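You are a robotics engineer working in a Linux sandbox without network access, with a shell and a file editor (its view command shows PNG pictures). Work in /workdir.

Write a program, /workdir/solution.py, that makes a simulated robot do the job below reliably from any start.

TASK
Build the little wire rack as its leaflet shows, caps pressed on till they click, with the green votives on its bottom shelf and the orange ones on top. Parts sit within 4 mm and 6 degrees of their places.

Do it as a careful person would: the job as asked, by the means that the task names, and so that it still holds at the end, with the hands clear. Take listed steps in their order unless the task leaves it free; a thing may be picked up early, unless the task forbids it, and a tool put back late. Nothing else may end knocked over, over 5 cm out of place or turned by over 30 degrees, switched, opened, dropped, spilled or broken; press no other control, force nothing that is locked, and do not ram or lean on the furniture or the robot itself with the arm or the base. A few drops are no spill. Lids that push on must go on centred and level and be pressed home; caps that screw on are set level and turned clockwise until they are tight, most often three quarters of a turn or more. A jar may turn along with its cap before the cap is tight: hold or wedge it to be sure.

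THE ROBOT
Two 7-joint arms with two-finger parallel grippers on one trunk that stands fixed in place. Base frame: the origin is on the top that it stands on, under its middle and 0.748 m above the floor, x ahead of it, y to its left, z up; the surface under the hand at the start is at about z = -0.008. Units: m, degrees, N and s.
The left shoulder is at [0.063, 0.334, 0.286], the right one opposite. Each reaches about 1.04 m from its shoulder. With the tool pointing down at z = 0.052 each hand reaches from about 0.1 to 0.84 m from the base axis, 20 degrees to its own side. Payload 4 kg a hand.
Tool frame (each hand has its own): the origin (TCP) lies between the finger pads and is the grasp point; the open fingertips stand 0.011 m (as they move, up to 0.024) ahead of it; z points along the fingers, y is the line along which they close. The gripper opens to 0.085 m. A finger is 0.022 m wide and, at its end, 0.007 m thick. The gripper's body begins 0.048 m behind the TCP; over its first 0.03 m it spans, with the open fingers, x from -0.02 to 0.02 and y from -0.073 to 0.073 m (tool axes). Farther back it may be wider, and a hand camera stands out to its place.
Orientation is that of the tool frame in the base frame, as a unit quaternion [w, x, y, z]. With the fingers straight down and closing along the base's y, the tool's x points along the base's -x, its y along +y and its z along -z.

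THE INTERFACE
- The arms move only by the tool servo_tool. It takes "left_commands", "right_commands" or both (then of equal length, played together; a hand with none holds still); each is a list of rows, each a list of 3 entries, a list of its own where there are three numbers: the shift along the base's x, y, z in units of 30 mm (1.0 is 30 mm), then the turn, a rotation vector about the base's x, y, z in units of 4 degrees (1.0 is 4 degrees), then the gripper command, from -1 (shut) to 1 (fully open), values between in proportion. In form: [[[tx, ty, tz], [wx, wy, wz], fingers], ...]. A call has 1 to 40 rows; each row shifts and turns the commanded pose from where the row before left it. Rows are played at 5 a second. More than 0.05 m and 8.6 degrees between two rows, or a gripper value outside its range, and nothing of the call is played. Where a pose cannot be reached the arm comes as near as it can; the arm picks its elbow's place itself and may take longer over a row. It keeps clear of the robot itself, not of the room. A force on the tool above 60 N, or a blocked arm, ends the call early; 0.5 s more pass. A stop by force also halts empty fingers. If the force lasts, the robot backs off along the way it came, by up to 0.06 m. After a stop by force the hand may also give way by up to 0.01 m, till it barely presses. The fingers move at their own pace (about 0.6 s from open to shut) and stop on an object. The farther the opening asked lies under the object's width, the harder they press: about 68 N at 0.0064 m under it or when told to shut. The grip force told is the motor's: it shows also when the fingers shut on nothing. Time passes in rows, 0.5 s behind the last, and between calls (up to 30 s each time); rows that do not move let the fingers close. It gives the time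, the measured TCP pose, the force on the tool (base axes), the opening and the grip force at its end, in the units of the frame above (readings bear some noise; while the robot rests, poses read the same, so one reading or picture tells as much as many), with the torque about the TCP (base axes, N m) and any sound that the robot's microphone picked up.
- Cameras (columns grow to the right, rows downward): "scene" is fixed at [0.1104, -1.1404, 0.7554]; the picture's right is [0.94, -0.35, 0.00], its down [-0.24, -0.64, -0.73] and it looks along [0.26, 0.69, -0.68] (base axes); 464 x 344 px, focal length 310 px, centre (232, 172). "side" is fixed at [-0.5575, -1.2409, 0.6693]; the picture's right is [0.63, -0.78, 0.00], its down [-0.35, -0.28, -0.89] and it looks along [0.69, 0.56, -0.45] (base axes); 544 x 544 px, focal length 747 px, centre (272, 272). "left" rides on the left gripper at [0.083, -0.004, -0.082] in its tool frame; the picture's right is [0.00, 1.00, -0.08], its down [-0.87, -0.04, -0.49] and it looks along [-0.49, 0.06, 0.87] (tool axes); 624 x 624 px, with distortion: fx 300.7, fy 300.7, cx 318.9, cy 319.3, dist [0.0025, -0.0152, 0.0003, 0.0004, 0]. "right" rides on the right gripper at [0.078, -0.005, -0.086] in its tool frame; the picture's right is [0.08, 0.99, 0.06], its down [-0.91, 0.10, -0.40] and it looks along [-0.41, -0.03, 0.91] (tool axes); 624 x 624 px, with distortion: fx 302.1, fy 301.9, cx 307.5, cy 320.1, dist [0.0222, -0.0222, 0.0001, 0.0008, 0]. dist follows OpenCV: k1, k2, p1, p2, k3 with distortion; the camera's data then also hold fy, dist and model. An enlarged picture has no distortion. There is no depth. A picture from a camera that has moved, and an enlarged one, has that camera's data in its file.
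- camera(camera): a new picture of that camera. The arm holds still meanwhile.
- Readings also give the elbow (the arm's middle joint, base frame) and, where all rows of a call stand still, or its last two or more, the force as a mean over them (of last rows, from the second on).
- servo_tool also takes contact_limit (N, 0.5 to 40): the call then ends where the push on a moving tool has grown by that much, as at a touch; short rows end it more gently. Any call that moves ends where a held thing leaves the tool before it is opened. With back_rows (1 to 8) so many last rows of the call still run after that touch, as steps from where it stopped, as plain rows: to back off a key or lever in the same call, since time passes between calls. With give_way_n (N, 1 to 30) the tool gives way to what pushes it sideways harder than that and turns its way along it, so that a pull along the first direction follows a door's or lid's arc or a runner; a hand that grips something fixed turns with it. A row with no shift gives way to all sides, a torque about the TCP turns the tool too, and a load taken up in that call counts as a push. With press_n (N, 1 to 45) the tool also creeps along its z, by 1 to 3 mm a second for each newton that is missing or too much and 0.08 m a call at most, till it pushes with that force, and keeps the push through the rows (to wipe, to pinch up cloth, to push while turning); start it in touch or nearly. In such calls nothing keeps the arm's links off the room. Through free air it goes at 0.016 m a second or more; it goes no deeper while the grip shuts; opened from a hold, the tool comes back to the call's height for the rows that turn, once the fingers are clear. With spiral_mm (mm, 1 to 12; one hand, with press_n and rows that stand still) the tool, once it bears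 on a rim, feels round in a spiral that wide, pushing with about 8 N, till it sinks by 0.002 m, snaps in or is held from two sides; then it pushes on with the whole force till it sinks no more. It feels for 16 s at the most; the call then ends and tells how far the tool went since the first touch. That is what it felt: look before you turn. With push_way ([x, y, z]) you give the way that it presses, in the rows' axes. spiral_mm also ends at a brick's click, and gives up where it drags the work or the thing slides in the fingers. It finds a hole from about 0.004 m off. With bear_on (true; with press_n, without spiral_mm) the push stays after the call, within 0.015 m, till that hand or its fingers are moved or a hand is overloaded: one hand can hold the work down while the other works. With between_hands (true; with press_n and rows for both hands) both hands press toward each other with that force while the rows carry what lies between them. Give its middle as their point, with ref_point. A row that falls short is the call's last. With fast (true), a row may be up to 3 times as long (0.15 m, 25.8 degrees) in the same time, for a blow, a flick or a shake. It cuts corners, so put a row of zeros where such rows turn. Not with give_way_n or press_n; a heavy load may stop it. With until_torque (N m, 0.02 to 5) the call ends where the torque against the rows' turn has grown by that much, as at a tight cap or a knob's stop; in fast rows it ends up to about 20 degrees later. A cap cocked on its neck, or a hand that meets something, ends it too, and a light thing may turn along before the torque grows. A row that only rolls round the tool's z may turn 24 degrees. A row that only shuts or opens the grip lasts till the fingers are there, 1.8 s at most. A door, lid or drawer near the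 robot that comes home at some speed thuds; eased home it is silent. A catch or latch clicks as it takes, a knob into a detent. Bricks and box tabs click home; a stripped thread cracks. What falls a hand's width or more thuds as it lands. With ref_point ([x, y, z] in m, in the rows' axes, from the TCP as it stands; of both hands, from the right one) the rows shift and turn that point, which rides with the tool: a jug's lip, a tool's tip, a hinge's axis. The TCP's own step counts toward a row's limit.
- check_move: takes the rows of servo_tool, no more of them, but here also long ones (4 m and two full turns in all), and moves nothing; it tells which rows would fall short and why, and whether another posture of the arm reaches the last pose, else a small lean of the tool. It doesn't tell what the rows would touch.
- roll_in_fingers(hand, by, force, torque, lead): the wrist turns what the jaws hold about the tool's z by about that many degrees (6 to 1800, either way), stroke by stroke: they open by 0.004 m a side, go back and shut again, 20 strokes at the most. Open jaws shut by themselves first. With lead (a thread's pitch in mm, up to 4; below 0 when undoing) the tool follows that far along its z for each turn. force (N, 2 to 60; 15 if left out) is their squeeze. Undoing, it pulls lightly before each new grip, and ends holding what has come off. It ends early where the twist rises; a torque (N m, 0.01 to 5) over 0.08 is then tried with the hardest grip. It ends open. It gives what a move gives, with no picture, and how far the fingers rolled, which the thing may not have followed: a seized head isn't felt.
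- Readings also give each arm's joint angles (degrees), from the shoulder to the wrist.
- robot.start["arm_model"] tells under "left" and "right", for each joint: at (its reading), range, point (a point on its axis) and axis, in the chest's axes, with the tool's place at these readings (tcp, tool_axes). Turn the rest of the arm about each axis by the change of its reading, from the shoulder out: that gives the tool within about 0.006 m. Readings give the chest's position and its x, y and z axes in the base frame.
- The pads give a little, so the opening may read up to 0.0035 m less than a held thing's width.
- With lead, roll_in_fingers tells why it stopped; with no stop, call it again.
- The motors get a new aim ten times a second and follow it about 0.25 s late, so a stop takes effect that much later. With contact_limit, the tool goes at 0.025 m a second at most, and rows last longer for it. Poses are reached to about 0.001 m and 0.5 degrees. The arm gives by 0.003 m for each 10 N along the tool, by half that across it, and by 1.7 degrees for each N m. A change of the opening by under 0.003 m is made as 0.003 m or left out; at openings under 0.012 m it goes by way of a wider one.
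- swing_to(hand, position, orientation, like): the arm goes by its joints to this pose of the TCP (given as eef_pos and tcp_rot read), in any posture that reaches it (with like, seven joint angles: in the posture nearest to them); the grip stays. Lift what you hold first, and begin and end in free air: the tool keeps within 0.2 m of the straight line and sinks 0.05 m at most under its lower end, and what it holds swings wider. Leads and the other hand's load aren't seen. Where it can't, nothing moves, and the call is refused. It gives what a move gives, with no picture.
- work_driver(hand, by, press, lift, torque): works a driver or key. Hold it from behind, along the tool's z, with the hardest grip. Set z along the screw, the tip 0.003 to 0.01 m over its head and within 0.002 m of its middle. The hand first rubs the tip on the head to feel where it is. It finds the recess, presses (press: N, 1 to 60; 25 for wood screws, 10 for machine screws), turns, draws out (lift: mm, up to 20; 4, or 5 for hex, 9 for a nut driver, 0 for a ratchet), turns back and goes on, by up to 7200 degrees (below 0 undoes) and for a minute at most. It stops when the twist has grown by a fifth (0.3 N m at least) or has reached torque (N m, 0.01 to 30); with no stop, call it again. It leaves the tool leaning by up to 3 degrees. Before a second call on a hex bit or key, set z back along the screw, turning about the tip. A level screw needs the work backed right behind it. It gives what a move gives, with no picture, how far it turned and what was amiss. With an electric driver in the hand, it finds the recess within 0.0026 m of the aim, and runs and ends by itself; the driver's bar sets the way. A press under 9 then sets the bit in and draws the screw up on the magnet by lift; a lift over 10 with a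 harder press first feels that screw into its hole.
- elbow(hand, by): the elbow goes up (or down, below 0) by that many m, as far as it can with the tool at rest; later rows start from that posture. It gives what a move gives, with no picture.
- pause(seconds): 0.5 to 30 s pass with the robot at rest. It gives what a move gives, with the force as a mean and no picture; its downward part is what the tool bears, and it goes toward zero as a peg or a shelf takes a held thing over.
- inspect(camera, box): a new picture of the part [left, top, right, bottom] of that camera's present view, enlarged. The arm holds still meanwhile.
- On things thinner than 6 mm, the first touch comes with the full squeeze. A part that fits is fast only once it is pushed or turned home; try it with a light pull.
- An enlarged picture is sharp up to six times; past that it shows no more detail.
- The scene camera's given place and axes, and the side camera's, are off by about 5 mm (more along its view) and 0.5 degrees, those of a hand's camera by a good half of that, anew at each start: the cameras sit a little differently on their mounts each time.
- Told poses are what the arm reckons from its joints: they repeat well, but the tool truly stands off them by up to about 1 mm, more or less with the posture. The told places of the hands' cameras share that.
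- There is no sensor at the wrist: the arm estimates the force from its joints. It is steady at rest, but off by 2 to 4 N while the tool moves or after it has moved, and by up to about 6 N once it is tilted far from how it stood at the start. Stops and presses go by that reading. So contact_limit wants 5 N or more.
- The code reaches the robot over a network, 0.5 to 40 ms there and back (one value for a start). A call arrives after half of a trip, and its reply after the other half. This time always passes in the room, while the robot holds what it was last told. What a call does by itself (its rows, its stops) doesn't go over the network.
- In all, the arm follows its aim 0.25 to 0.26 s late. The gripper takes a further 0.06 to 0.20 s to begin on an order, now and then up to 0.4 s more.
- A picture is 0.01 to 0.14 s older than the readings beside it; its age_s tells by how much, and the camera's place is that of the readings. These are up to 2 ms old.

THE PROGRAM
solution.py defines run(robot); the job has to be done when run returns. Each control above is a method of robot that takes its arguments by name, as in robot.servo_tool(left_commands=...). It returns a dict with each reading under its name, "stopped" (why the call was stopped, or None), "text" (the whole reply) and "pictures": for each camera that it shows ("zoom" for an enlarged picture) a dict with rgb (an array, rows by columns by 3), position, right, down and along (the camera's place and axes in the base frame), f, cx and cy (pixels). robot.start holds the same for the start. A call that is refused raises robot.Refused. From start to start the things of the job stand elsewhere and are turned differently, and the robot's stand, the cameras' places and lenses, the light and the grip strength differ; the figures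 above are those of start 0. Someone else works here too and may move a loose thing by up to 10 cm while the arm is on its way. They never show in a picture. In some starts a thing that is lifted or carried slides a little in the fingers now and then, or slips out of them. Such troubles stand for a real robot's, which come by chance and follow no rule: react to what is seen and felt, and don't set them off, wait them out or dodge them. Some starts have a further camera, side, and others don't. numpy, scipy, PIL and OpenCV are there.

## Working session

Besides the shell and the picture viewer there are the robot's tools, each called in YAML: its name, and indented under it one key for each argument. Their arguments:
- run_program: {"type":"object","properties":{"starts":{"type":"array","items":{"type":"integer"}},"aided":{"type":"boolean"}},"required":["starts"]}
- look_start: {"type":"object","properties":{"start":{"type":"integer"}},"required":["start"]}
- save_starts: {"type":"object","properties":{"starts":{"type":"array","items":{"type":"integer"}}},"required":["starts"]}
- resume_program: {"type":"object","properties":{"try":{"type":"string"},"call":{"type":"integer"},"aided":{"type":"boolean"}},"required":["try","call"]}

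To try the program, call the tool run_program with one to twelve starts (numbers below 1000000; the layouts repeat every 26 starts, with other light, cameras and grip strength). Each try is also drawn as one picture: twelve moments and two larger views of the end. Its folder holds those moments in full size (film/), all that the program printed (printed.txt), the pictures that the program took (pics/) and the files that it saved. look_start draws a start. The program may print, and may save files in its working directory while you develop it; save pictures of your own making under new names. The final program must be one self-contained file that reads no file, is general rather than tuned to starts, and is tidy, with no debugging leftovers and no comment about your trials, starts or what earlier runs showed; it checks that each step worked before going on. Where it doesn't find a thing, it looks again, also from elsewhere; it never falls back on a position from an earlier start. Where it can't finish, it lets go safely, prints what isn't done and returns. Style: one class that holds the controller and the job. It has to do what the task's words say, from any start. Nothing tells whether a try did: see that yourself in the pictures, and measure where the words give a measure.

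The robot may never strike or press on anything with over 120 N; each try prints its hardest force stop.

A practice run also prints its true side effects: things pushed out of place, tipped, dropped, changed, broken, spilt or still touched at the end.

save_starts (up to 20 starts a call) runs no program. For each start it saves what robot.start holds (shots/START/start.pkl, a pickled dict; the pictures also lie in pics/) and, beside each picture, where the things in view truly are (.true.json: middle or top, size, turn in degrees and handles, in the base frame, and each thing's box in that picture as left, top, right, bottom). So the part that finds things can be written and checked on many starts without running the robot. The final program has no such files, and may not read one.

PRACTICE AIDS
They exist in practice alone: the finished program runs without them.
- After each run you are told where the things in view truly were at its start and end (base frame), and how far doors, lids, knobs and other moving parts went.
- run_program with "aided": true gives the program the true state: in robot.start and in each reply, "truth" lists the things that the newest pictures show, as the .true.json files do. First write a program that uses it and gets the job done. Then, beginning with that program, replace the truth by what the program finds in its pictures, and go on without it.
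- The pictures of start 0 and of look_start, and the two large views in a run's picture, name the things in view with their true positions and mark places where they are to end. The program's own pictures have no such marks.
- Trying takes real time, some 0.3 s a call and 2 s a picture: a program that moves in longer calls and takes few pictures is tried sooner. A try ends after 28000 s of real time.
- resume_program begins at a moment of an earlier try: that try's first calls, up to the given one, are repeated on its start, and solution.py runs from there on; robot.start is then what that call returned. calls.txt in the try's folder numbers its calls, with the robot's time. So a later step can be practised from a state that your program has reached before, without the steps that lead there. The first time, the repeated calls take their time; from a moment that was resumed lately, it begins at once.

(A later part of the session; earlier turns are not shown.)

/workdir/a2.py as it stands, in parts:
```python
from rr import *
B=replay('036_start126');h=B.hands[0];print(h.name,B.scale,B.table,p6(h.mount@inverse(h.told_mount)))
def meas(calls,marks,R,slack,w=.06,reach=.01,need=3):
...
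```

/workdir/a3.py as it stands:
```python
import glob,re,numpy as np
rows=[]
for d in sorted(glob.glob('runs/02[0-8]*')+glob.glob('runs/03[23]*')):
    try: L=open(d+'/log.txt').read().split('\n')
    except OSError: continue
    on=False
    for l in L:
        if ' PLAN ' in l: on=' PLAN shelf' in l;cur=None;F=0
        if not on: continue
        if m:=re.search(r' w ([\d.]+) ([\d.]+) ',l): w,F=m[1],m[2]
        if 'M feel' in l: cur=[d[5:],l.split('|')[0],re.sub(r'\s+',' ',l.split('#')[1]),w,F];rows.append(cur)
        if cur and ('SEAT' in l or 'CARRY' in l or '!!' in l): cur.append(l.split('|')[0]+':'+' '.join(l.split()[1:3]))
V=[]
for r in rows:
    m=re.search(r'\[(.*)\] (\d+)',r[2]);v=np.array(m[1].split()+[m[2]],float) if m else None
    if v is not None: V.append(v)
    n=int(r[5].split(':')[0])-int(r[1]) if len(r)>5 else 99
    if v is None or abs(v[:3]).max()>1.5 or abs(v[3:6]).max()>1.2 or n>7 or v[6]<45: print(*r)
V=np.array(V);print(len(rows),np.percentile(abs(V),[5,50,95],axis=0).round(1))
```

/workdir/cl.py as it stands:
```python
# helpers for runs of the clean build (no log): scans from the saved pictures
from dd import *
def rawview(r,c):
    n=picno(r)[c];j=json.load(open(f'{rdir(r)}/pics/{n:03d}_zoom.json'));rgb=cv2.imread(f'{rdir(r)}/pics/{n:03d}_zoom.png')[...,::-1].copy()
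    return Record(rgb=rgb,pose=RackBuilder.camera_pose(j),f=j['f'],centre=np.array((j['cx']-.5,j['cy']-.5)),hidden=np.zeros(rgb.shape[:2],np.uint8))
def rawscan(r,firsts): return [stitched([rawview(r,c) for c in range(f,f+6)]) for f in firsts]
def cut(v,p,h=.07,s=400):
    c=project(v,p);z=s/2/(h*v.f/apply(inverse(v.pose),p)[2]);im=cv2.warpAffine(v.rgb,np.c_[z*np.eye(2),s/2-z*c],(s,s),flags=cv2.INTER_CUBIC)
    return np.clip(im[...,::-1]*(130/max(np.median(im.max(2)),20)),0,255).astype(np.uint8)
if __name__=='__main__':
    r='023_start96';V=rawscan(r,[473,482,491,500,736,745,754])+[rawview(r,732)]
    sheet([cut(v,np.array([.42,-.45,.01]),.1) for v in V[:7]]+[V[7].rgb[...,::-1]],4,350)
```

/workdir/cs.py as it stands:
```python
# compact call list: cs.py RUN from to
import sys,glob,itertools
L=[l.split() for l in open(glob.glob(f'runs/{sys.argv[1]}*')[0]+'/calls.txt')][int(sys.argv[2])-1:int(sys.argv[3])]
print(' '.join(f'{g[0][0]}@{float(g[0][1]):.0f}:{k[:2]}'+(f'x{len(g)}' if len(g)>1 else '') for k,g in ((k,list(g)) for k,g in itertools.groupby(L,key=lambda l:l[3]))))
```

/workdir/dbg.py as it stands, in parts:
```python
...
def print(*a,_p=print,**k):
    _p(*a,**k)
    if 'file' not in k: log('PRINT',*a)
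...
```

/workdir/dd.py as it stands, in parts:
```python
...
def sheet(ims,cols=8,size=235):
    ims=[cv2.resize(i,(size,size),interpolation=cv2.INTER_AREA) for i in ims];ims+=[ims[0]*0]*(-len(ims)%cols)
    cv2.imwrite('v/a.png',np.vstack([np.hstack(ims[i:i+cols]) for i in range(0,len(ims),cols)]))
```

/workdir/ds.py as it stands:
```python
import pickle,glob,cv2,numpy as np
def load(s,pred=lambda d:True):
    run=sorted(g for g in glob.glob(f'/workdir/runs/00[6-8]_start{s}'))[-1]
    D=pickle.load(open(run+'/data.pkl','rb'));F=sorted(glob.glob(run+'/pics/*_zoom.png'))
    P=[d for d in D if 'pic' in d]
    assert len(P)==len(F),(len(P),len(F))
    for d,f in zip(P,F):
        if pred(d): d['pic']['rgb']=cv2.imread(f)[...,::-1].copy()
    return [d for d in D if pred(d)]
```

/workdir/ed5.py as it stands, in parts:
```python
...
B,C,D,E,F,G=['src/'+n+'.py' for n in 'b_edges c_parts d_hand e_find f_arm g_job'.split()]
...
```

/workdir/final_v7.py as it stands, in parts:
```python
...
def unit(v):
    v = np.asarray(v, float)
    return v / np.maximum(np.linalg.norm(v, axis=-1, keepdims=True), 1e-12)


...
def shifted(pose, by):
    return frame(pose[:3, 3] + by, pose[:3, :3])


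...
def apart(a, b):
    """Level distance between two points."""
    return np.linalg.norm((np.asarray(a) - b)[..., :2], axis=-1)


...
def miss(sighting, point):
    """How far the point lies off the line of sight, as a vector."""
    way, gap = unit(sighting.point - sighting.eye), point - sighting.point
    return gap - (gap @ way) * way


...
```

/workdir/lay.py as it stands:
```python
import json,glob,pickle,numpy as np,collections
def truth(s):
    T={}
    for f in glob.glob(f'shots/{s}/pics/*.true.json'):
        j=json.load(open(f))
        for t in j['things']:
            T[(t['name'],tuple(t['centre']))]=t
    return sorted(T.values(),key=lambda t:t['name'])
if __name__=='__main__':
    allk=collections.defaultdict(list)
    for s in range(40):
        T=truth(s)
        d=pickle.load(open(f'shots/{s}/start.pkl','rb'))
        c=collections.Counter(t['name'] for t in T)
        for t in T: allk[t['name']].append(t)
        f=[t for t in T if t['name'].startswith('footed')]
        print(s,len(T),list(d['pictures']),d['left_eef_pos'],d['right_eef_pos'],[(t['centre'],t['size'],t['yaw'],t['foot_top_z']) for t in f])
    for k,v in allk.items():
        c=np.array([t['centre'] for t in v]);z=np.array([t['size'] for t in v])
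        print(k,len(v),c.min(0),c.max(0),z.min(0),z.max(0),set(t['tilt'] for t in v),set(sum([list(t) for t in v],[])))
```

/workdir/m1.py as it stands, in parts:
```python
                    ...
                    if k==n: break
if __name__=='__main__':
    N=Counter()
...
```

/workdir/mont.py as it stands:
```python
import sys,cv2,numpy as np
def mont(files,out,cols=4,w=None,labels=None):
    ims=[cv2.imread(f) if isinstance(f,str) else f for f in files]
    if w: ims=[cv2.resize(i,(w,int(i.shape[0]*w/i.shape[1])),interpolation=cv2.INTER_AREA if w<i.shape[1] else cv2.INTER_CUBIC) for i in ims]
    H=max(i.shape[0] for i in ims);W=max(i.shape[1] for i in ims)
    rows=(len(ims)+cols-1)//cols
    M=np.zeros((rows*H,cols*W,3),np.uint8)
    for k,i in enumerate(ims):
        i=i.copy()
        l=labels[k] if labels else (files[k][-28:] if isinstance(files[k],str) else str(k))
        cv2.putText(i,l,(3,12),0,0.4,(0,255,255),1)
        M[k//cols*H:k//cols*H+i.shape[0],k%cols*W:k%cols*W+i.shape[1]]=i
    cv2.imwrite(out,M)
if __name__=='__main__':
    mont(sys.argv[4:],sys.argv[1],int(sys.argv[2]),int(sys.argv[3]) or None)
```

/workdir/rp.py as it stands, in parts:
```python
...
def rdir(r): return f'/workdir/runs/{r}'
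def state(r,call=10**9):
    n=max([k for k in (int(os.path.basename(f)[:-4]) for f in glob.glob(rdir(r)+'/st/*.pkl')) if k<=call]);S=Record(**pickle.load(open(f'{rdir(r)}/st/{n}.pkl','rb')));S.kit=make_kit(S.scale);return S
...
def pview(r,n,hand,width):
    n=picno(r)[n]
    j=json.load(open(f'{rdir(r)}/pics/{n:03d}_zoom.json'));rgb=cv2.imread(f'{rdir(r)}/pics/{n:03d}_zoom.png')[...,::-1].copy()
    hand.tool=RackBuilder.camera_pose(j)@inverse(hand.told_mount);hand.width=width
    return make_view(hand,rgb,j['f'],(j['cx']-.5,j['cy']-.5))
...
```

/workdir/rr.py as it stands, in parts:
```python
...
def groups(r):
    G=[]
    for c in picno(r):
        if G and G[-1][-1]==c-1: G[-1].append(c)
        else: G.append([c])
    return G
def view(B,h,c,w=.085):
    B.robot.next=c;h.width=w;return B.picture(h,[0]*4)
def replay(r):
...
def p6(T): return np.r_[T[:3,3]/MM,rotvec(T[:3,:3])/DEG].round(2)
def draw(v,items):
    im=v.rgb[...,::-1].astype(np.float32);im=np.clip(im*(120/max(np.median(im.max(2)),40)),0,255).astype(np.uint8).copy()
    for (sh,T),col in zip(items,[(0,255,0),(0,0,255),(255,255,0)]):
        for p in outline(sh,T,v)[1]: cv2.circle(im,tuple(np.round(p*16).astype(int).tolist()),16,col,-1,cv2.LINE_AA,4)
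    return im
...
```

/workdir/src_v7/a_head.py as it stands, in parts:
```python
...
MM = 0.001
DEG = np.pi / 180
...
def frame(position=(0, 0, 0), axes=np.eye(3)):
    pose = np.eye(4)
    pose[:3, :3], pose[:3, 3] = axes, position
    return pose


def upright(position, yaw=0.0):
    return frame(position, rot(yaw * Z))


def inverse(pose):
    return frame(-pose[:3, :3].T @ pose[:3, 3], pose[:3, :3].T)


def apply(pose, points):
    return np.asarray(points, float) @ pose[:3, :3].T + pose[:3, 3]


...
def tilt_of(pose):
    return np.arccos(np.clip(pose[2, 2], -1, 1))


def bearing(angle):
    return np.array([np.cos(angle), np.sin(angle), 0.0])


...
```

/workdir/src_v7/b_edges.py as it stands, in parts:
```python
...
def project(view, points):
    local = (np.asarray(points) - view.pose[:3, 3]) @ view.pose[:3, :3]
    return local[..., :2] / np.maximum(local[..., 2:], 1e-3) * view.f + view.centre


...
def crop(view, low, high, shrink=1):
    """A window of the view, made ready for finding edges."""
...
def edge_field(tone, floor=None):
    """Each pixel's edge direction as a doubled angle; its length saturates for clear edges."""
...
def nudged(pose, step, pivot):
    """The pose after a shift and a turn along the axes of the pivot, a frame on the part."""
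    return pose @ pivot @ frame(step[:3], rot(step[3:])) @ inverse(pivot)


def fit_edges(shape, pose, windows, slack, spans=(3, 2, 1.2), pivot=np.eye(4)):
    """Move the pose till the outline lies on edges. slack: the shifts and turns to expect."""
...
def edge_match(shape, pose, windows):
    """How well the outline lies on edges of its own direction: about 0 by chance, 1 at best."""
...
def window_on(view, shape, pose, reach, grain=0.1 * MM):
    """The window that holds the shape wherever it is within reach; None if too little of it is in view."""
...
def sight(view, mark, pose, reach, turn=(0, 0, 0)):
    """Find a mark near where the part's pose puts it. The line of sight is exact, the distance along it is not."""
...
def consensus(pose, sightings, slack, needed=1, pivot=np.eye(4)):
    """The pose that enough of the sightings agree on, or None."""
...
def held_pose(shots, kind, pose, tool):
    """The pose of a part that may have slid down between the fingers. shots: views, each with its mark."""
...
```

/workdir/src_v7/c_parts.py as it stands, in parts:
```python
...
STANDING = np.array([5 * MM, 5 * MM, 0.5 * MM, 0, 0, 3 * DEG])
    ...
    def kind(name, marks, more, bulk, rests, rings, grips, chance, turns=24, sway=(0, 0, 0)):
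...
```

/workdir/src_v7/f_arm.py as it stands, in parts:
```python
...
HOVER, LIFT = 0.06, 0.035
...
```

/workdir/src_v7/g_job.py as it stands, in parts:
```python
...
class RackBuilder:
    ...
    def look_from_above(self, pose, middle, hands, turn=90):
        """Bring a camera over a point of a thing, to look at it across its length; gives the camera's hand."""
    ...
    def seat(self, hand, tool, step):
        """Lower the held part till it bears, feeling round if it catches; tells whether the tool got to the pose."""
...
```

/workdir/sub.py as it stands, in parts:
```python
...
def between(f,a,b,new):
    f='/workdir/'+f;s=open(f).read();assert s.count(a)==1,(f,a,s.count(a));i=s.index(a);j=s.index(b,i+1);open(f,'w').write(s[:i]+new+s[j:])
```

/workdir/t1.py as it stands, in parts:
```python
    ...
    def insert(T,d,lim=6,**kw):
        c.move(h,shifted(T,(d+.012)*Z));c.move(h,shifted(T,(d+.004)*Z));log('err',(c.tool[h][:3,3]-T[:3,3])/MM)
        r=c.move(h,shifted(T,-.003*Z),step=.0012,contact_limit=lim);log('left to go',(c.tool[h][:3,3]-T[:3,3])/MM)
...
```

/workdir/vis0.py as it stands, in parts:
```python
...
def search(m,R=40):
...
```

View /workdir/v/a.png

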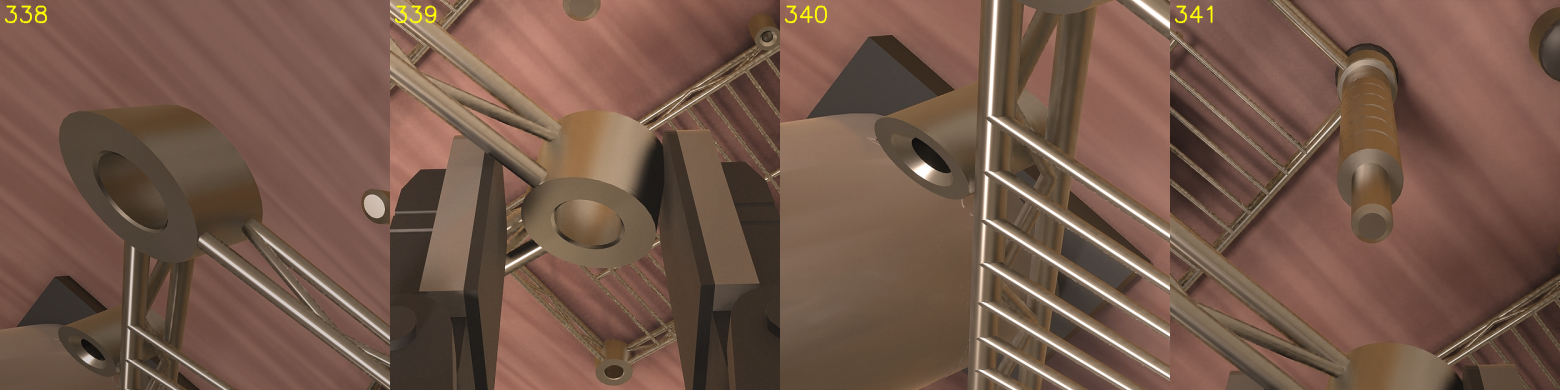

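```bash
cd /workdir
cat > a4.py <<'E'
from rr import *
import time
ims=[]
def case(r,hi,c0,c1,P,cs):
    B=replay(r);h=B.hands[hi];k=B.kit['shelf'];S=[]
    for c in range(c0,c0+4):
        v=view(B,h,c,.06);m=min(k.marks,key=lambda m:np.linalg.norm(project(v,apply(P(B),m.offset))-312));S.append(sight(v,m,P(B),.01))
    P=consensus(P(B),S,STANDING*(1,1,4,1,1,1),3);view(B,h,c1);hold=inverse(h.tool@frame(HOVER*Z))@P
    V=[view(B,h,c,.022) for c in cs];pose=h.tool@hold
    return k,pose,h.tool,[(v,min(k.held,key=lambda m:np.linalg.norm(project(v,apply(pose,m.offset+m.shape.at.mean(0)))-312))) for v in V]
C=[case('036_start126',0,273,280,lambda B:upright((.039,-.544,B.table),97*DEG),(292,293)),case('036_start129',0,317,324,lambda B:upright((.23,-.127,B.table),-69*DEG),(338,339,340))]
if __name__=='__main__':
  for k,pose,tool,shots in C:
    print(p6(inverse(tool)@pose));r=held_pose(shots,k,pose,tool);print('now',r is not None and p6(inverse(tool)@r@inverse(pose)@tool))
    pivot=inverse(pose)@tool@frame(.022*Z);best=[]
    W=[crop(v,(0,0),(624,624),4) for v,m in shots];W1=[crop(v,(0,0),(624,624),2) for v,m in shots]
    for w in W+W1: w.field=edge_field(w.tone)
    for z,a,b in itertools.product((4,7,10),range(-20,21,5),range(-20,21,5)):
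        q=nudged(pose,np.array([0,0,z*MM,a*DEG,b*DEG,0]),pivot);q=fit_edges(k.whole,q,W,[2*MM,1*MM,3*MM,5*DEG,5*DEG,2*DEG],(5,3,3,2,1.2),pivot);best.append((edge_match(k.whole,q,W1),q))
    best.sort(key=lambda b:-b[0])
    for m,q in best[:5]: print(round(m,2),p6(inverse(pose@pivot)@q@pivot))
    ims+=[draw(v,[(k.whole,best[0][1])]) for v,m in shots[:2]]
  sheet(ims,4,400)
E
python a4.py; for f in runs/01[3-8]*/log.txt runs/02[01]*/log.txt runs/032*/log.txt; do grep -B4 "slipped out" $f | grep -v PRINT | head -5 | awk -v f=$f '/servo|swing/{gsub(/\[ */,"[");printf "%s@%s z%s | ",$2,$1,$6} /!!/{print substr(f,6,12),$3,$5,$6}'; done
```

```text
[ -34.87 -110.77   23.91  -68.46  166.36    0.23]
now False
0.29 [ 2.31  0.78  7.02 -3.57  9.38 -1.68]
0.29 [ 2.29  0.78  7.07 -3.6   9.47 -1.67]
0.29 [ 2.26  0.78  7.11 -3.57  9.5  -1.65]
0.29 [ 2.33  0.79  6.99 -3.6   9.37 -1.7 ]
0.29 [ 2.26  0.78  7.11 -3.6   9.52 -1.64]
[ -35.09 -113.58   25.04  -68.71  166.23   -0.03]
now False
0.5 [  1.88   1.24   1.37 -12.47  12.43  -0.45]
0.34 [  2.04  -1.24   6.99 -11.42  12.48  -0.99]
0.28 [ -2.26   0.68   7.5  -10.31  12.75   1.23]
0.25 [  3.09   1.79  -0.06 -15.55  14.05  -1.34]
0.24 [  0.44  -0.07   2.66 -15.51  19.45   0.29]
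servo@414|514 z55.6] | servo@415|518 z14.8] | servo@416|519 z14.8] | servo@417|520 z45.3] | 013_start28/ pick shelf slipped
servo@227|281 z42.8] | servo@228|282 z42.8] | servo@229|284 z77.8] | servo@230|285 z197.8] | 013_start29/ put votive slipped
servo@328|418 z141.9] | servo@329|420 z269.1] | swing@330|422 z269.9] | swing@331|424 z286.0] | 013_start39/ put short post
servo@333|406 z16.9] | servo@334|407 z16.9] | servo@335|409 z52.5] | servo@336|410 z200.3] | 013_start42/ put shelf slipped
servo@896|1284 z305.1] | swing@897|1287 z305.5] | servo@898|1289 z140.5] | 018_start26/ fly cap slipped
servo@278|334 z65.3] | servo@279|337 z24.3] | servo@280|338 z24.3] | servo@281|340 z59.1] | 018_start33/ pick shelf slipped
servo@134|117 z166.5] | servo@135|120 z126.6] | servo@136|121 z126.6] | servo@137|123 z159.5] | 020_start57/ pick long post
servo@371|484 z106.1] | servo@372|486 z106.2] | servo@373|487 z141.5] | servo@374|489 z234.5] | 021_start65/ fly short post
servo@379|484 z141.0] | servo@380|487 z101.1] | servo@381|489 z101.0] | servo@382|490 z134.3] | 032_start119 pick short post
servo@604|821 z19.0] | servo@605|822 z18.9] | servo@606|824 z54.2] | servo@607|825 z66.2] | 032_start120 fly cap slipped
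```

View /workdir/v/a.png

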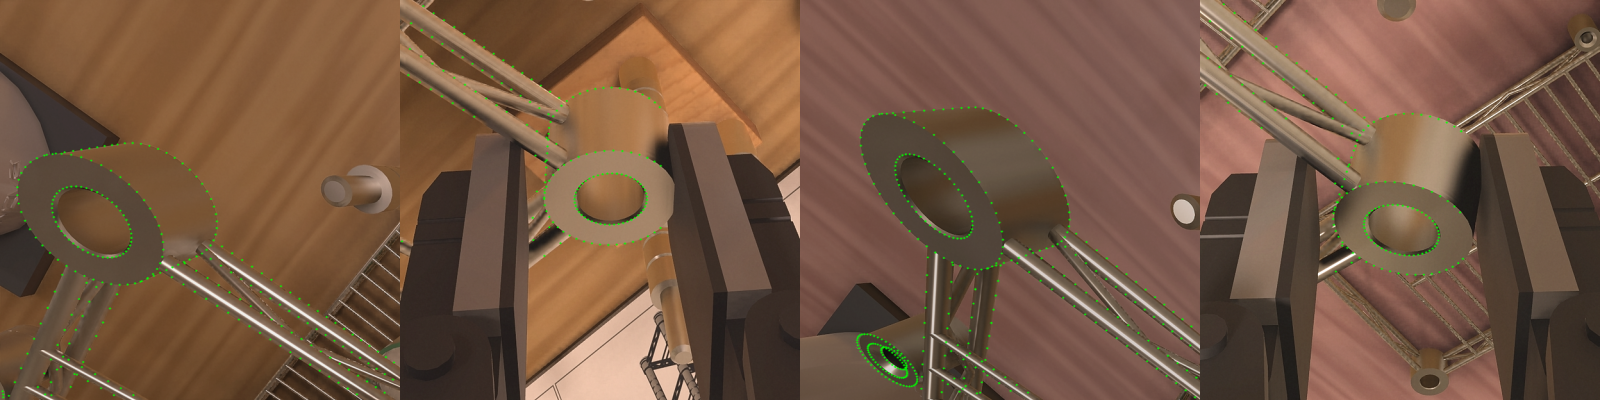

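```bash
cd /workdir && sed -n 1118,1330p solution.py
```

```text
# Postures keep the elbow up, over the line from the shoulder to the wrist. Angles are in radians.

UPPER, FORE, WRIST = 0.4208, 0.3143, 0.3095
LOWEST, HIGHEST = np.array([(-165, -115, -1, 14, -91, -112, -160), (165, 115, 1, 144, 91, 112, 160)]) * DEG
HOVER, LIFT = 0.06, 0.035


def pointing(yaw, tilt=0.0):
    """The axes of a tool that points down with its camera toward the yaw, tilted about the line it closes along."""
    return rot(yaw * Z) @ rot(tilt * Y) * (1, -1, -1)


def backed(tool, by=HOVER):
    return shifted(tool, -by * tool[:3, 2])


def hovering(tool, by=HOVER):
    """Where a laden hand waits: back along the tool, so that its camera sees the place, and clear of it."""
    return shifted(backed(tool, by), max(0.045 + by * tool[2, 2], 0) * Z)


def posture(hand, tool):
    reach = apply(tool, -WRIST * Z) - hand.shoulder
    turn = np.arctan2(reach[1], reach[0])
    bend = np.arccos(np.clip((reach @ reach - UPPER ** 2 - FORE ** 2) / (2 * UPPER * FORE), -1, 1))
    lean = np.arctan2(np.hypot(*reach[:2]), reach[2]) - np.arctan2(FORE * np.sin(bend), UPPER + FORE * np.cos(bend))
    wrist = (rot(turn * Z) @ rot((lean + bend) * Y)).T @ tool[:3, :3] * (-1, -1, 1)
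    roll = wrap(np.arctan2(wrist[1, 2], wrist[0, 2]), np.pi)
    wrist = rot(-roll * Z) @ wrist
    pitch, spin = np.arctan2(wrist[0, 2], wrist[2, 2]), np.arctan2(wrist[1, 0], wrist[1, 1])
    return np.array([turn, lean, 0, bend, roll, pitch, spin])


def links(hand, angles):
    """The frames of the upper arm, the forearm and the tool."""
    turn, lean, _, bend, roll, pitch, spin = angles
    upper = frame(hand.shoulder, rot(turn * Z) @ rot(lean * Y))
    fore = upper @ frame(UPPER * Z, rot(bend * Y))
    return upper, fore, fore @ frame(FORE * Z, rot(roll * Z) @ rot(pitch * Y)) @ upright(WRIST * Z, spin + np.pi)


def strain(hand, tool):
    """How awkward the pose is for the arm; infinite if it is out of reach."""
    angles = posture(hand, tool)
    if (angles < LOWEST).any() or (angles > HIGHEST).any():
        return np.inf
    bend, roll, _, spin = angles[3:] / DEG
    return 0.8 * ((bend - 80) / 63) ** 8 + 0.5 * (roll / 90) ** 2 + 0.6 * (spin / 160) ** 4


def raised(hand, tool, height):
    """The pose lifted to that height, and drawn in as far as the arm's reach demands."""
    tool = shifted(tool, max(height - tool[2, 3], 0) * Z)
    reach = apply(tool, -WRIST * Z) - hand.shoulder
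    excess = np.hypot(*reach[:2]) - np.sqrt(max(0.712 ** 2 - reach[2] ** 2, 0.01))
    return shifted(tool, -max(excess, 0) * unit(reach * (1, 1, 0)))


def climb(hand, tool, height, step=0.04):
    count = max(int(np.ceil((height - tool[2, 3]) / step)), 1)
    return [raised(hand, tool, z) for z in np.linspace(tool[2, 3], height, count + 1)[1:]]


def sweep(hand, start, end):
    """The poses that the tool passes when the arm goes by its joints."""
    first, last = posture(hand, start), posture(hand, end)
    count = int((abs(last - first) / (4, 4, 4, 6, 10, 10, 12)).max() / DEG) + 2
    return [links(hand, angles)[2] for angles in np.linspace(first, last, count)]


def trunk_blocks():
    return [block(frame(), 0, 0.07, rounding=0.058), block(frame(0.03 * X), 0.07, 0.14, rounding=0.058),
            block(frame(-0.17 * X), 0, 1, (0.23, 0.04))]


def column_blocks(hand):
    foot = frame(hand.shoulder * (1, 1, 0))
    return [block(foot, -0.02, 0.004, (0.053, 0.053)), block(foot, 0, 0.29, rounding=0.056)]


def arm_blocks(hand, tool):
    upper, fore, _ = links(hand, posture(hand, tool))
    return [block(upper, 0, UPPER + 0.05, rounding=0.06), block(fore, 0, FORE + 0.05, rounding=0.06),
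            block(tool, -WRIST, 0.025, rounding=0.11), *column_blocks(hand)]


@functools.lru_cache(16)
def hand_cover(opening):
    balls = []
    for index, hull in enumerate(hand_hulls(opening)):
        spacing, radius = (9 * MM, 0) if index < 6 else (14 * MM, 4 * MM)
        counts = [int(np.linalg.norm(hull[7] - hull[7 - corner]) / spacing) + 2 for corner in (4, 2, 1)]
        grid = np.stack(np.meshgrid(*(np.linspace(0, 1, count) for count in counts)), -1).reshape(-1, 3)
        grid = grid[(grid % 1 == 0).any(1)]
        weights = abs(1 - np.array(list(itertools.product((0, 1), repeat=3))) - grid[:, None]).prod(2)
        balls.append(np.c_[weights @ hull, np.full(len(grid), radius)])
    return np.vstack(balls)


def hand_balls(opening, kind=None, hold=None):
    """Small balls that cover the hand and what it holds: their places in the tool frame, and their radii.

    A fallen part counts as a little smaller than it is, since it may lie against things.
    """
    balls = hand_cover(opening)
    if kind:
        radius = 0 if kind.waiting else -6 * MM
        balls = np.vstack([balls, np.insert(apply(hold, kind.whole.at[::4]), 3, radius, axis=1)])
    return balls[:, :3], balls[:, 3]


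def room(hand, tool, balls, blocks, enough):
    """The least gap between the arm in this pose and the blocks, or between its hand and the arm itself."""
    upper, fore, _ = links(hand, posture(hand, tool))
    bones = [apply(link, np.outer(np.linspace(*span, 9), Z))
             for link, span in ((upper, (0.08, UPPER)), (fore, (0, FORE)), (tool, (-WRIST, -0.15)))]
    own = column_blocks(hand) + [block(upper, 0, UPPER, rounding=0.045)]
    return min(clearance(np.vstack(bones), blocks, 0.052, enough),
               clearance(apply(tool, balls[0]), blocks + own, balls[1], enough))


def handy_turns(kind, grip, pose):
    """The turns of a part with which the fingers come from above and close along a level line."""
    ups = pose[2] @ kind.spins @ grip.pose
    return list(kind.spins[(abs(ups[:, 1]) < kind.lean) & (ups[:, 2] < -0.4)])


def takes(kind, grip):
    """Whether the hand's body stays clear of the part in this grip."""
    points, radii = hand_balls(grip.opening)
    return clearance(apply(grip.pose, points[radii > 0]), blocks_of(Record(kind=kind, pose=np.eye(4)))) > 3 * MM


def way_out(part, blocks):
    """The level shift that takes a part away from what it lies against, so that it can go straight up."""
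    column = np.vstack([apply(part.pose, part.kind.whole.at[::4]) + up * Z for up in np.arange(LIFT, 0.3, 0.03)])
    shifts = [far * bearing(turn * DEG) for far in (0.025, 0.05) for turn in range(0, 360, 45)]
    return max([np.zeros(3), *shifts], key=lambda shift: clearance(column + shift, blocks, enough=3 * MM))


def station_cost(hand, tool, empty, laden, site, table):
    """How awkward it is to work at the site in this pose: to come and go along the tool and straight up."""
    heights = apply(tool, empty[0])[:, 2] - table
    headroom = heights[empty[1] > 0].min()
    if heights.min() < -MM or headroom < 0.01:
        return np.inf
    cost = max(strain(hand, pose) for pose in (tool, backed(tool), hovering(tool)))
    if cost == np.inf:
        return cost
    above = [hovering(tool), shifted(tool, LIFT * Z), *climb(hand, backed(tool), 0.3, 0.06)]
    stops = [(backed(tool, by), empty) for by in (0, HOVER / 2)] + [(shifted(pose, site.out), laden) for pose in above]
    stops += [(pose, empty) for pose in above if site.out.any()]
    gap = min(15 * MM, headroom - 0.01)
    for pose, balls in stops:
        gap = room(hand, pose, balls, site.blocks, gap)
        if gap < 0:
            return np.inf
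    return cost + 4 * (1 - gap / (15 * MM)) ** 2 + 15 * max(0.09 - headroom, 0)


def stations(hand, kind, grip, sites, table, budget):
    """The ways for the hand to hold a part in this grip at the sites, as far as they cost less than the budget."""
    empty, laden, found = hand_balls(grip.opening), hand_balls(grip.width, kind, inverse(grip.pose)), []
    for site in sites:
        for turn in handy_turns(kind, grip, site.pose):
            tool = site.pose @ turn @ grip.pose
            cost = station_cost(hand, tool, empty, laden, site, table)
            if cost < budget:
                found.append(Record(site=site, turn=turn, cost=cost, wrist=posture(hand, tool)[6]))
    return found


def route(hand, start, goal, balls, blocks, table):
    """A low way to the goal that keeps clear: poses to rise through, to swing to and to sink through."""
    best, least = None, np.inf
    for height in np.arange(max(min(start[2, 3], goal[2, 3], 0.45), 0.2), 0.5, 0.035):
        up, down = climb(hand, start, height), [goal] + climb(hand, goal, height)
        first, last = posture(hand, up[-1]), posture(hand, down[-1])
        halfway = links(hand, (first + last) / 2)[2]
        wide = frame(hand.shoulder * (1, 1, 0) + 0.45 * bearing((first[0] + last[0]) / 2) + height * Z, halfway[:3, :3])
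        direct = [halfway] if abs(first - last)[:6].max() > 70 * DEG else []
        for detour, via in enumerate((direct, [raised(hand, wide, height)])):
            cost, gap, stops = height + 0.05 * detour, 0.04, [up[-1], *via, down[-1]]
            if cost + 4 * MM / gap >= least or detour and strain(hand, via[0]) == np.inf:
                continue
            for tool in (pose for leg in zip(stops, stops[1:]) for pose in sweep(hand, *leg)):
                gap = min(gap, apply(tool, balls[0])[:, 2].min() - table - 0.11)
                gap = room(hand, tool, balls, blocks, gap) if gap > 0 else gap
            if gap > 0 and cost + 4 * MM / gap < least:
                best, least = (up, stops[1:], down[-2::-1]), cost + 4 * MM / gap
    return best


# ---------------------------------------------------------------- the job

ROUNDS = {"right": [(-10, 0), (-55, 0), (-95, 0), (-50, 1), (-24, 1), (2, 1), (28, 1), (32, 0)],
          "left": [(-2, 0), (-8, 1), (-35, 1), (-40, 0)]}
PARKED = {"right": -85, "left": 35}
SET_DOWN = Record(depth=0.0, leeway=0.01, marks=[])


class Setback(Exception):
    """Something has not worked as meant."""


class RackBuilder:
    def __init__(self, robot):
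        self.robot, self.troubles = robot, (Setback, robot.Refused, ArithmeticError, ValueError, cv2.error)
        self.hands = [Record(name=name, side=side, shoulder=np.array([0.06, -0.33 * side, 0.2857]), opening=0.085,
                             load=None, grip=None, hold=None, parked=False)
                      for name, side in (("right", 1), ("left", -1))]
        self.clicked, self.scans = False, 0
        self.note(robot.start)
```

```bash
cd /workdir
python - <<'E'
import sys;sys.path.insert(0,'/workdir')
from rr import *
r='036_start129';T={int(l.split()[0]):float(l.split()[1]) for l in open(rdir(r)+'/calls.txt')}
print([(g[0],len(g),int(T[g[0]])) for g in groups(r) if 550<g[0]<1100 and len(g)!=6])
E
python cs.py 036_start129 700 860; grep -h -A12 "STEP votive" runs/032*/log.txt | grep "M find_rack" | awk -F'|' '$1>520' | sed 's/  */ /g' | cut -c1-130
```

```text
[(553, 4, 559), (560, 4, 569), (719, 4, 666), (726, 4, 670), (733, 5, 676), (745, 4, 697), (759, 4, 727), (773, 4, 757), (1095, 4, 984)]
700@647:inx3 703@648:se 704@650:sw 705@651:se 706@651:inx6 712@655:se 713@657:swx2 715@661:sex2 717@665:sw 718@666:se 719@666:inx4 723@668:se 724@670:sw 725@671:se 726@671:inx4 730@672:se 731@674:sw 732@677:se 733@677:inx5 738@678:sex5 743@696:sw 744@697:se 745@697:inx4 749@699:sex8 757@726:sw 758@728:se 759@728:inx4 763@730:sex8 771@757:sw 772@758:se 773@758:inx4 777@760:sex8 785@792:sw 786@794:sex3 789@800:sw 790@802:se 791@802:inx6 797@802:se 798@804:sw 799@806:se 800@806:inx6 806@806:se 807@808:sw 808@810:se 809@810:inx6 815@810:se 816@812:sw 817@813:se 818@813:inx6 824@817:se 825@819:sw 826@820:se 827@820:inx6 833@821:se 834@824:sw 835@825:se 836@825:inx6 842@826:se 843@829:sw 844@830:se 845@830:inx6 851@831:se 852@833:sw 853@834:se 854@834:inx6 860@835:se
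665|908 M find_rack #116 [-0.7 1.3 -0.1 0.0 0.0 0.2] 86/0.1/0 81/0.0/1 78/0.1/-1 83/0.1/0
647|857 M find_rack #122 [ 0.3 -0.5 0.0 0.0 0.0 -0.1] 85/0.2/-0 88/0.2/-0 92/0.1/-1 86/0.1/0
635|894 M find_rack #120 [-0.1 -0.3 0.3 0.0 0.0 -0.1] 84/0.1/-1 88/0.0/0 81/0.1/0 85/0.2/-1
684|982 M find_rack #120 [0.2 0.4 0.0 0.0 0.0 0.2] 78/0.2/1 82/0.2/0 86/0.2/0 88/0.2/0
755|990 M find_rack #120 [-0.5 -0.2 0.1 0.0 0.0 0.0] 71/0.1/-1 82/0.2/1 83/0.3/0 82/0.2/0
663|942 M find_rack #121 [ 0.4 -0.3 0.5 0.0 0.0 0.0] 90/0.1/-1 86/0.1/-1 96/0.0/-0 89/0.1/-1
636|886 M find_rack #117 [ 0.5 0.2 -0.2 0.0 0.0 -0.0] 79/0.2/-0 85/0.1/-1 85/0.1/-1 82/0.2/-1
673|941 M find_rack #118 [ 0.3 0.5 -0.1 0.0 0.0 -0.0] 81/0.1/0 83/0.2/0 87/0.2/0 84/0.1/1
704|956 M find_rack #126 [-0.1 -0.4 0.1 0.0 0.0 0.1] 87/0.2/-0 84/0.0/-0 90/0.1/-1 87/0.2/0
935|1315 M find_rack #137 [ 0.7 -0.2 0.2 0.0 0.0 -0.1] 85/0.2/-0 81/0.2/-0 87/0.1/0 85/0.1/1
677|948 M find_rack #122 [ 0.1 0.2 -0.1 0.0 0.0 0.1] 84/0.1/1 87/0.2/-1 90/0.2/1 86/0.0/-0
649|945 M find_rack #120 [-0.5 0.1 0.0 0.0 0.0 0.1] 89/0.2/-0 72/0.1/0 81/0.0/-0 84/0.1/0
```

```bash
cd /workdir && sed -n 18,45p rp.py; cat dev.py; cat sub.py; ls runs | cut -c1-3 | uniq -c | tr '\n' ' '; ls runs/020_start52/pics | wc -l
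```

```text
def feels(r):
    for l in open(rdir(r)+'/log.txt'):
        if m:=re.search(r'PLAN (.*) (right|left) .*tilt (\d+)',l): name,h,tilt=m[1],m[2],int(m[3]);first=True
        if m:=re.search(r' w ([\d.]+) ',l): w=float(m[1])*MM
        if 'M feel' in l and first and name!='shelf':
            first=False;c=int(l.split('|')[0]);S=state(r,c);hand=S.hands[h=='left'];v=pview(r,c,hand,w);k=S.kit[name]
            G=[g for g in k.grips if abs(180-tilt_of(g.pose)/DEG-tilt)<1]
            g=max(G,key=lambda g:(s.match if (s:=sight(v,k.held[0],hand.tool@inverse(g.pose),3*MM)) else 0))
            yield Record(run=r,call=c,view=v,kind=k,hold=inverse(g.pose),tool=hand.tool,tilt=tilt,line=l)
import glob as _g
for _f in sorted(_g.glob('/workdir/src/*.py')): exec(compile(open(_f).read(),_f,'exec'))
import pickle,time,sys,json,os
from mont import mont
from ds import load
from lay import truth
np.set_printoptions(precision=2,suppress=True,linewidth=190)
def mkview(pic):
    U,_,V=np.linalg.svd(np.array([pic['right'],pic['down'],pic['along']]).T)
    return Record(rgb=pic['rgb'],pose=frame(pic['position'],U@V),f=pic['f'],centre=np.array([pic['cx'],pic['cy']])-0.5,hidden=np.zeros(pic['rgb'].shape[:2],np.uint8))
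def overlay(view,items,gain=1.5,r=20):
    im=np.clip(view.rgb[...,::-1]*float(gain),0,255).astype(np.uint8).copy()
    im[view.hidden>0,0]=120
    for k,(sh,T) in enumerate(items):
        for p in outline(sh,T,view)[1]: cv2.circle(im,tuple(np.round(p*16).astype(int).tolist()),r,[(0,255,0),(255,255,0),(255,0,255)][k%3],-1,cv2.LINE_AA,4)
    return im
def sub(f,a,b):
    f='/workdir/'+f;s=open(f).read();assert s.count(a)==1,(f,a,s.count(a));open(f,'w').write(s.replace(a,b))
def between(f,a,b,new):
    f='/workdir/'+f;s=open(f).read();assert s.count(a)==1,(f,a,s.count(a));i=s.index(a);j=s.index(b,i+1);open(f,'w').write(s[:i]+new+s[j:])
      1 003       1 004       1 005       4 006      11 007      11 008       1 009       1 010       1 011       1 012      12 013       2 014       2 015       1 016       1 017       2 018      12 019      12 020      12 021      12 022      12 023      12 024       1 025       1 026       1 027       1 028       1 029       1 030       1 031      12 032      12 033       1 034       1 035      12 036 480
```

```bash
cd /workdir && cat > a5.py <<'E'
from rr import *
def shelf_cases(pats=('02[012]','03[23]')):
  for d in sorted(sum((glob.glob(f'runs/{p}*') for p in pats),[])):
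    r=d[5:];G={g[0]:g for g in groups(r)}
    for l in open(d+'/log.txt'):
        if m:=re.search(r'PLAN (.*) (right|left) ',l): name,h=m[1],m[2]
        if m:=re.search(r' w ([\d.]+) ',l): w=float(m[1])*MM
        if 'M feel' in l and name=='shelf':
            c=int(l.split('|')[0]);S=state(r,c);hand=S.hands[h=='left'];k=S.kit[name];c0=max(g for g in G if g<=c);V=[pview(r,i,hand,w) for i in range(c0,c+1)]
            off=lambda v,m,P:np.linalg.norm(project(v,apply(P,m.offset+m.shape.at.mean(0)))-312)
            g=min((g for g in k.grips if abs(g.width-w)<.005),key=lambda g:sum(min(off(v,m,hand.tool@inverse(g.pose)) for m in k.held) for v in V));P=hand.tool@inverse(g.pose)
            yield r+':%d'%c,k,P,hand.tool,[(v,min(k.held,key=lambda m:off(v,m,P))) for v in V]
def bad_cases():
    from a4 import case
    for cs in (292,293),(313,314),(332,333): yield '126:%d'%cs[0],*case('036_start126',0,273,280,lambda B:upright((.039,-.544,B.table),97*DEG),cs)
    yield '129',*case('036_start129',0,317,324,lambda B:upright((.23,-.127,B.table),-69*DEG),(338,339,340))
def tipped(views,kind,pose,tool):
    windows=[w for v in views if (w:=window_on(v,kind.whole,pose,0.02,0.4*MM))]
    pivot=inverse(pose)@frame(apply(tool,.022*Z));out=-pivot[:3,3];head=np.arctan2(*(pose[:3,3]-tool[:3,3])[1::-1])
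    slack=[2*MM,2*MM,3*MM,5*DEG,5*DEG,2*DEG]
    starts=[np.r_[0,0,-slid*MM,sag*DEG*bearing(head+turn*DEG)] for slid in (1,7) for sag,turn in [(0,0),*itertools.product((-8,8,16,24),(50,90,130))]]
    fits=[fit_edges(kind.whole,nudged(pose,s,pivot),windows,slack,(6,4,3,2,1.2),pivot) for s in starts]
    return sorted(((edge_match(kind.whole,q,windows),tilt_of(inverse(pose)@q)/DEG,p6(inverse(pose@pivot)@q@pivot)) for q in fits),key=lambda t:-t[0])
if __name__=='__main__':
    out=[]
    for name,k,P,T,shots in itertools.chain(bad_cases(),shelf_cases()):
        t=time.process_time();F=tipped([v for v,m in shots],k,P,T);t=time.process_time()-t
        lv=max([f[0] for f in F if f[1]<3.5],default=0);sg=max([f[0] for f in F if f[1]>=3.5],default=0);out.append((lv,sg))
        if sg>.75*lv: print(name,len(shots),'level %.2f sag %.2f'%(lv,sg),F[0][2],'n',sum(f[0]>.95*F[0][0] for f in F),'%.1fs'%t,flush=True)
    out=np.array(out);print(len(out),np.percentile(out[4:],[0,5,50,95,100],axis=0).T)
E
time python a5.py
```

```text
126:292 2 level 0.00 sag 0.18 [ 0.4   0.43 -9.28  6.56  3.26  0.56] n 2 1.1s
126:313 2 level 0.05 sag 0.14 [ -0.04  -1.46 -10.06  -3.14   8.06   0.58] n 1 1.1s
126:332 2 level 0.08 sag 0.29 [-0.63 -0.02 -7.64 -4.57  5.95  1.74] n 1 1.2s
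129 3 level 0.17 sag 0.22 [  0.92   0.06  -3.33   2.83 -10.16  -0.23] n 1 1.7s
020_start54:308 2 level 0.14 sag 0.25 [ 0.42 -0.64 -1.8  -6.53 -0.92  0.6 ] n 3 0.9s
020_start54:447 2 level 0.28 sag 0.27 [-0.32 -0.17 -2.38 -2.05  0.12  0.06] n 3 1.0s
020_start56:467 2 level 0.25 sag 0.23 [-0.02  0.27  0.08  0.28  0.19 -0.41] n 2 1.0s
020_start60:426 3 level 0.37 sag 0.28 [ 0.02 -0.32  0.24 -1.77 -0.3   0.33] n 1 1.5s
021_start64:356 2 level 0.31 sag 0.25 [ 0.13 -0.24 -1.17  0.14  0.05 -0.09] n 2 1.1s
021_start65:284 2 level 0.25 sag 0.22 [-0.21  0.1  -0.53  0.98 -0.65 -0.03] n 2 1.1s
021_start65:473 2 level 0.17 sag 0.13 [ 0.44 -0.34 -0.98 -0.26  0.21 -0.56] n 1 1.0s
021_start69:416 3 level 0.31 sag 0.34 [ 0.23 -1.05 -1.31 -8.26 -0.91 -0.09] n 1 1.7s
021_start72:297 3 level 0.34 sag 0.27 [-0.2   0.38 -0.11  0.58  0.09 -0.14] n 1 1.6s
022_start76:543 3 level 0.30 sag 0.24 [-0.22 -0.35 -0.34 -0.72  0.71 -0.31] n 1 1.5s
032_start115:548 3 level 0.22 sag 0.18 [-0.48  0.3   0.88  0.58  1.05 -0.04] n 1 1.5s
032_start117:287 2 level 0.26 sag 0.24 [-0.11  0.3   0.63  1.75 -0.35 -0.16] n 2 1.0s
032_start120:467 2 level 0.27 sag 0.24 [-0.51  0.35 -3.23 -0.49 -0.16 -0.91] n 2 1.0s
033_start100:293 2 level 0.22 sag 0.19 [ 0.35 -0.28 -5.72  1.03  0.56 -0.61] n 3 1.0s
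033_start101:673 3 level 0.33 sag 0.31 [-0.05 -1.1  -3.4  -3.25 -0.75  0.33] n 1 1.6s
033_start101:687 3 level 0.31 sag 0.28 [-0.62  0.66 -3.82  0.77 -0.82 -0.6 ] n 1 1.6s
033_start101:701 3 level 0.32 sag 0.28 [-0.63  0.59 -3.76  0.83 -0.75 -0.56] n 1 1.6s
033_start102:493 3 level 0.29 sag 0.24 [-0.1  -0.35  0.5  -0.71 -0.73  0.13] n 1 1.4s
033_start104:630 3 level 0.22 sag 0.19 [-0.89  0.27 -0.3  -1.33 -0.07 -1.63] n 2 1.0s
033_start105:476 2 level 0.27 sag 0.22 [-0.3  -0.16 -0.94 -0.67  0.13  0.14] n 2 1.0s
033_start108:419 3 level 0.39 sag 0.30 [-0.32 -0.83 -4.15 -1.01 -0.73 -1.28] n 1 1.5s
033_start108:613 2 level 0.25 sag 0.23 [ 0.04  0.23 -0.95  0.75  0.28 -0.42] n 3 1.0s
033_start109:498 2 level 0.18 sag 0.14 [-0.14  0.52 -0.09 -0.25  0.26  0.65] n 2 1.0s
033_start98:563 3 level 0.31 sag 0.25 [-0.15  0.51 -0.16  0.48 -0.2  -0.06] n 1 1.4s
123 [[0.14 0.18 0.28 0.54 0.73]
 [0.1  0.12 0.19 0.3  0.44]]
real	3m2.095s
user	2m58.656s
sys	0m0.509s
```

```bash
cd /workdir && cat > a6.py <<'E'
from a5 import *
def tipped(shots,kind,pose,tool):
    tips=[np.zeros(3),*(12*DEG*bearing(t*DEG) for t in range(0,360,60))]
    S=[]
    for view,mark in shots:
        tries=[sight(view,mark,nudged(pose,np.r_[-4*MM*Z,tip],frame(mark.offset)),14*MM,(8*DEG,8*DEG,0)) for tip in tips]
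        tries=[t for t in tries if t]
        if tries:
            b=max(tries,key=lambda s:s.match);b2=sight(view,mark,b.pose@frame(-mark.offset),2*MM,(8*DEG,8*DEG,0));S.append(b2 if b2 and b2.match>b.match else b)
    return S
if __name__=='__main__':
    out=[]
    for name,k,P,T,shots in itertools.chain(bad_cases(),shelf_cases()):
        t=time.process_time();S=tipped(shots,k,P,T);t=time.process_time()-t
        R=[(round(s.match,2),*p6(inverse(P)@s.pose)[3:5].round(1).tolist()) for s in S];out.append((name,R))
        if max(np.hypot(*r[1:]) for r in R[:2])>3: print(name,R,'%.1fs'%t,flush=True)
    pickle.dump(out,open('a6.pkl','wb'));A=np.array([R[:2] for n,R in out[4:] if len(R)>1]);print(len(out),np.percentile(A.reshape(-1,3),[0,5,50,95,100],axis=0).T)
E
time python a6.py
```

```text
126:292 [(0.78, -4.1, 9.5), (0.74, -4.1, 9.4)] 0.3s
126:313 [(0.75, -10.1, -0.8), (0.77, -10.2, -0.9)] 0.2s
126:332 [(0.85, -5.3, -4.4), (0.8, -5.3, -4.4)] 0.2s
129 [(0.81, 0.3, 18.0), (0.64, -0.1, 18.0), (0.78, 0.1, 17.8)] 0.4s
020_start54:308 [(0.85, 0.8, -6.8), (0.81, 0.9, -6.8)] 0.3s
021_start60:426 [(0.89, 0.2, -0.3), (0.35, -0.5, -7.5), (0.79, 0.1, -0.5), (0.95, 0.2, -0.2)] 0.4s
032_start117:287 [(0.86, 4.0, -0.1), (0.79, -0.3, -1.1)] 0.2s
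032_start121:288 [(0.85, 0.0, -0.4), (0.35, 6.3, -8.0), (0.82, 0.1, -0.3)] 0.2s
123 [[ 0.35  0.66  0.77  0.89  0.91]
 [-0.6  -0.4   0.    0.4   6.3 ]
 [-8.   -1.8  -0.1   0.3   1.  ]]
real	0m53.345s
user	0m49.116s
sys	0m3.868s
```

```bash
cd /workdir && grep -n "def held_pose" src/*.py && python - <<'E'
from sub import *
import glob
b=[f[9:] for f in glob.glob('/workdir/src/*.py') if 'def held_pose' in open(f).read()][0]
between(b,'def held_pose(','    across = unit(np.cross(tool[:3, 1], Z))','''def sight_slid(view, mark, pose, turn):
    """Sightings of a mark on a part that may have slid down between the fingers."""
    tries = [sight(view, mark, shifted(pose, -slid * MM * Z), 5 * MM, turn) for slid in range(-6, 35, 3)]
    return [seen for seen in tries if seen and seen.match > 0.35]


def sight_tipped(view, mark, pose):
    """Sightings of a mark on a shelf that may have tipped in the fingers."""
    tips = [np.zeros(3), *(12 * DEG * bearing(way * DEG) for way in range(0, 360, 60))]
    starts = [nudged(pose, np.r_[-4 * MM * Z, tip], frame(mark.offset)) for tip in tips]
    tries = [sight(view, mark, start, 14 * MM, (8 * DEG, 8 * DEG, 0)) for start in starts]
    tries += [sight(view, mark, seen.pose @ frame(-mark.offset), 2 * MM, (8 * DEG, 8 * DEG, 0)) for seen in tries if seen]
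    return [seen for seen in tries if seen and seen.match > 0.5]


def held_pose(shots, kind, pose, tool):
    """The pose of a part that may have moved between the fingers, or None. shots: views, each with its mark."""
    alone = len(kind.held) == 1
    tries = [sight_slid(*shot, pose, kind.play[3:]) if alone else sight_tipped(*shot, pose) for shot in shots]
    sightings = [max(group, key=lambda seen: seen.match) for group in tries if group]
''')
E
cat > a7.py <<'E'
from a5 import *
import final_v7 as old
out=[]
for name,k,P,T,shots in itertools.chain(bad_cases(),shelf_cases()):
    a=old.held_pose(shots,k,P,T);b=held_pose(shots,k,P,T)
    S=[max(g,key=lambda s:s.match) for s in shots if (g:=sight_tipped(*s,P))]
    across=unit(np.cross(T[:3,1],Z));pivot=inverse(P)@frame(T[:3,3],np.c_[across,np.cross(Z,across),Z])
    c=consensus(P,S,np.r_[1.5*MM,1.5*MM,10*MM,.4*DEG,.4*DEG,2*DEG],pivot=pivot)
    C=np.array([m.offset for m in k.marks]);d=lambda p,q:np.nan if p is None or q is None else apart(apply(p,C),apply(q,C)).max()/MM
    tl=lambda p:np.nan if p is None else tilt_of(inverse(P)@p)/DEG
    mm=lambda p:np.nan if p is None else max(np.linalg.norm(miss(s,apply(p,s.offset))) for s in S)/MM
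    row=[d(a,b),d(a,c),d(b,c),tl(a),tl(b),tl(c),mm(a),mm(b),mm(c),len(S)];out.append(row)
    if not (max(row[:3])<1.5 and max(row[3:6])<2.5) or np.isnan(row).any(): print(name,np.round(row,1))
print(np.nanpercentile(np.array(out[4:]),[50,90,100],axis=0).round(2))
E
time python a7.py
```

```text
src/b_edges.py:267:def held_pose(shots, kind, pose, tool):
126:292 [ nan  nan  1.   nan  9.4 10.3  nan  0.1  0.   2. ]
126:313 [ 4.2  4.2  0.1  5.5 10.2 10.   6.3  0.   0.   2. ]
126:332 [1.2 1.  0.2 5.1 7.1 6.8 0.3 0.  0.  2. ]
129 [ nan  nan  0.4  nan 18.  17.9  nan  0.   0.   3. ]
020_start54:308 [nan nan 0.5 nan 6.2 6.8 nan 0.1 0.  2. ]
020_start54:447 [0.1 0.4 0.3 1.8 2.2 2.6 0.  0.  0.  2. ]
032_start117:287 [0.  0.5 0.6 1.4 1.4 4.  0.  0.  0.  2. ]
[[0.01 0.14 0.13 0.44 0.44 0.31 0.02 0.02 0.01 2.  ]
 [0.08 0.37 0.35 1.17 1.33 1.39 0.08 0.06 0.03 3.  ]
 [0.54 0.67 0.63 2.04 6.2  6.83 0.14 0.13 0.1  3.  ]]
real	2m23.122s
user	2m17.345s
sys	0m4.284s
```

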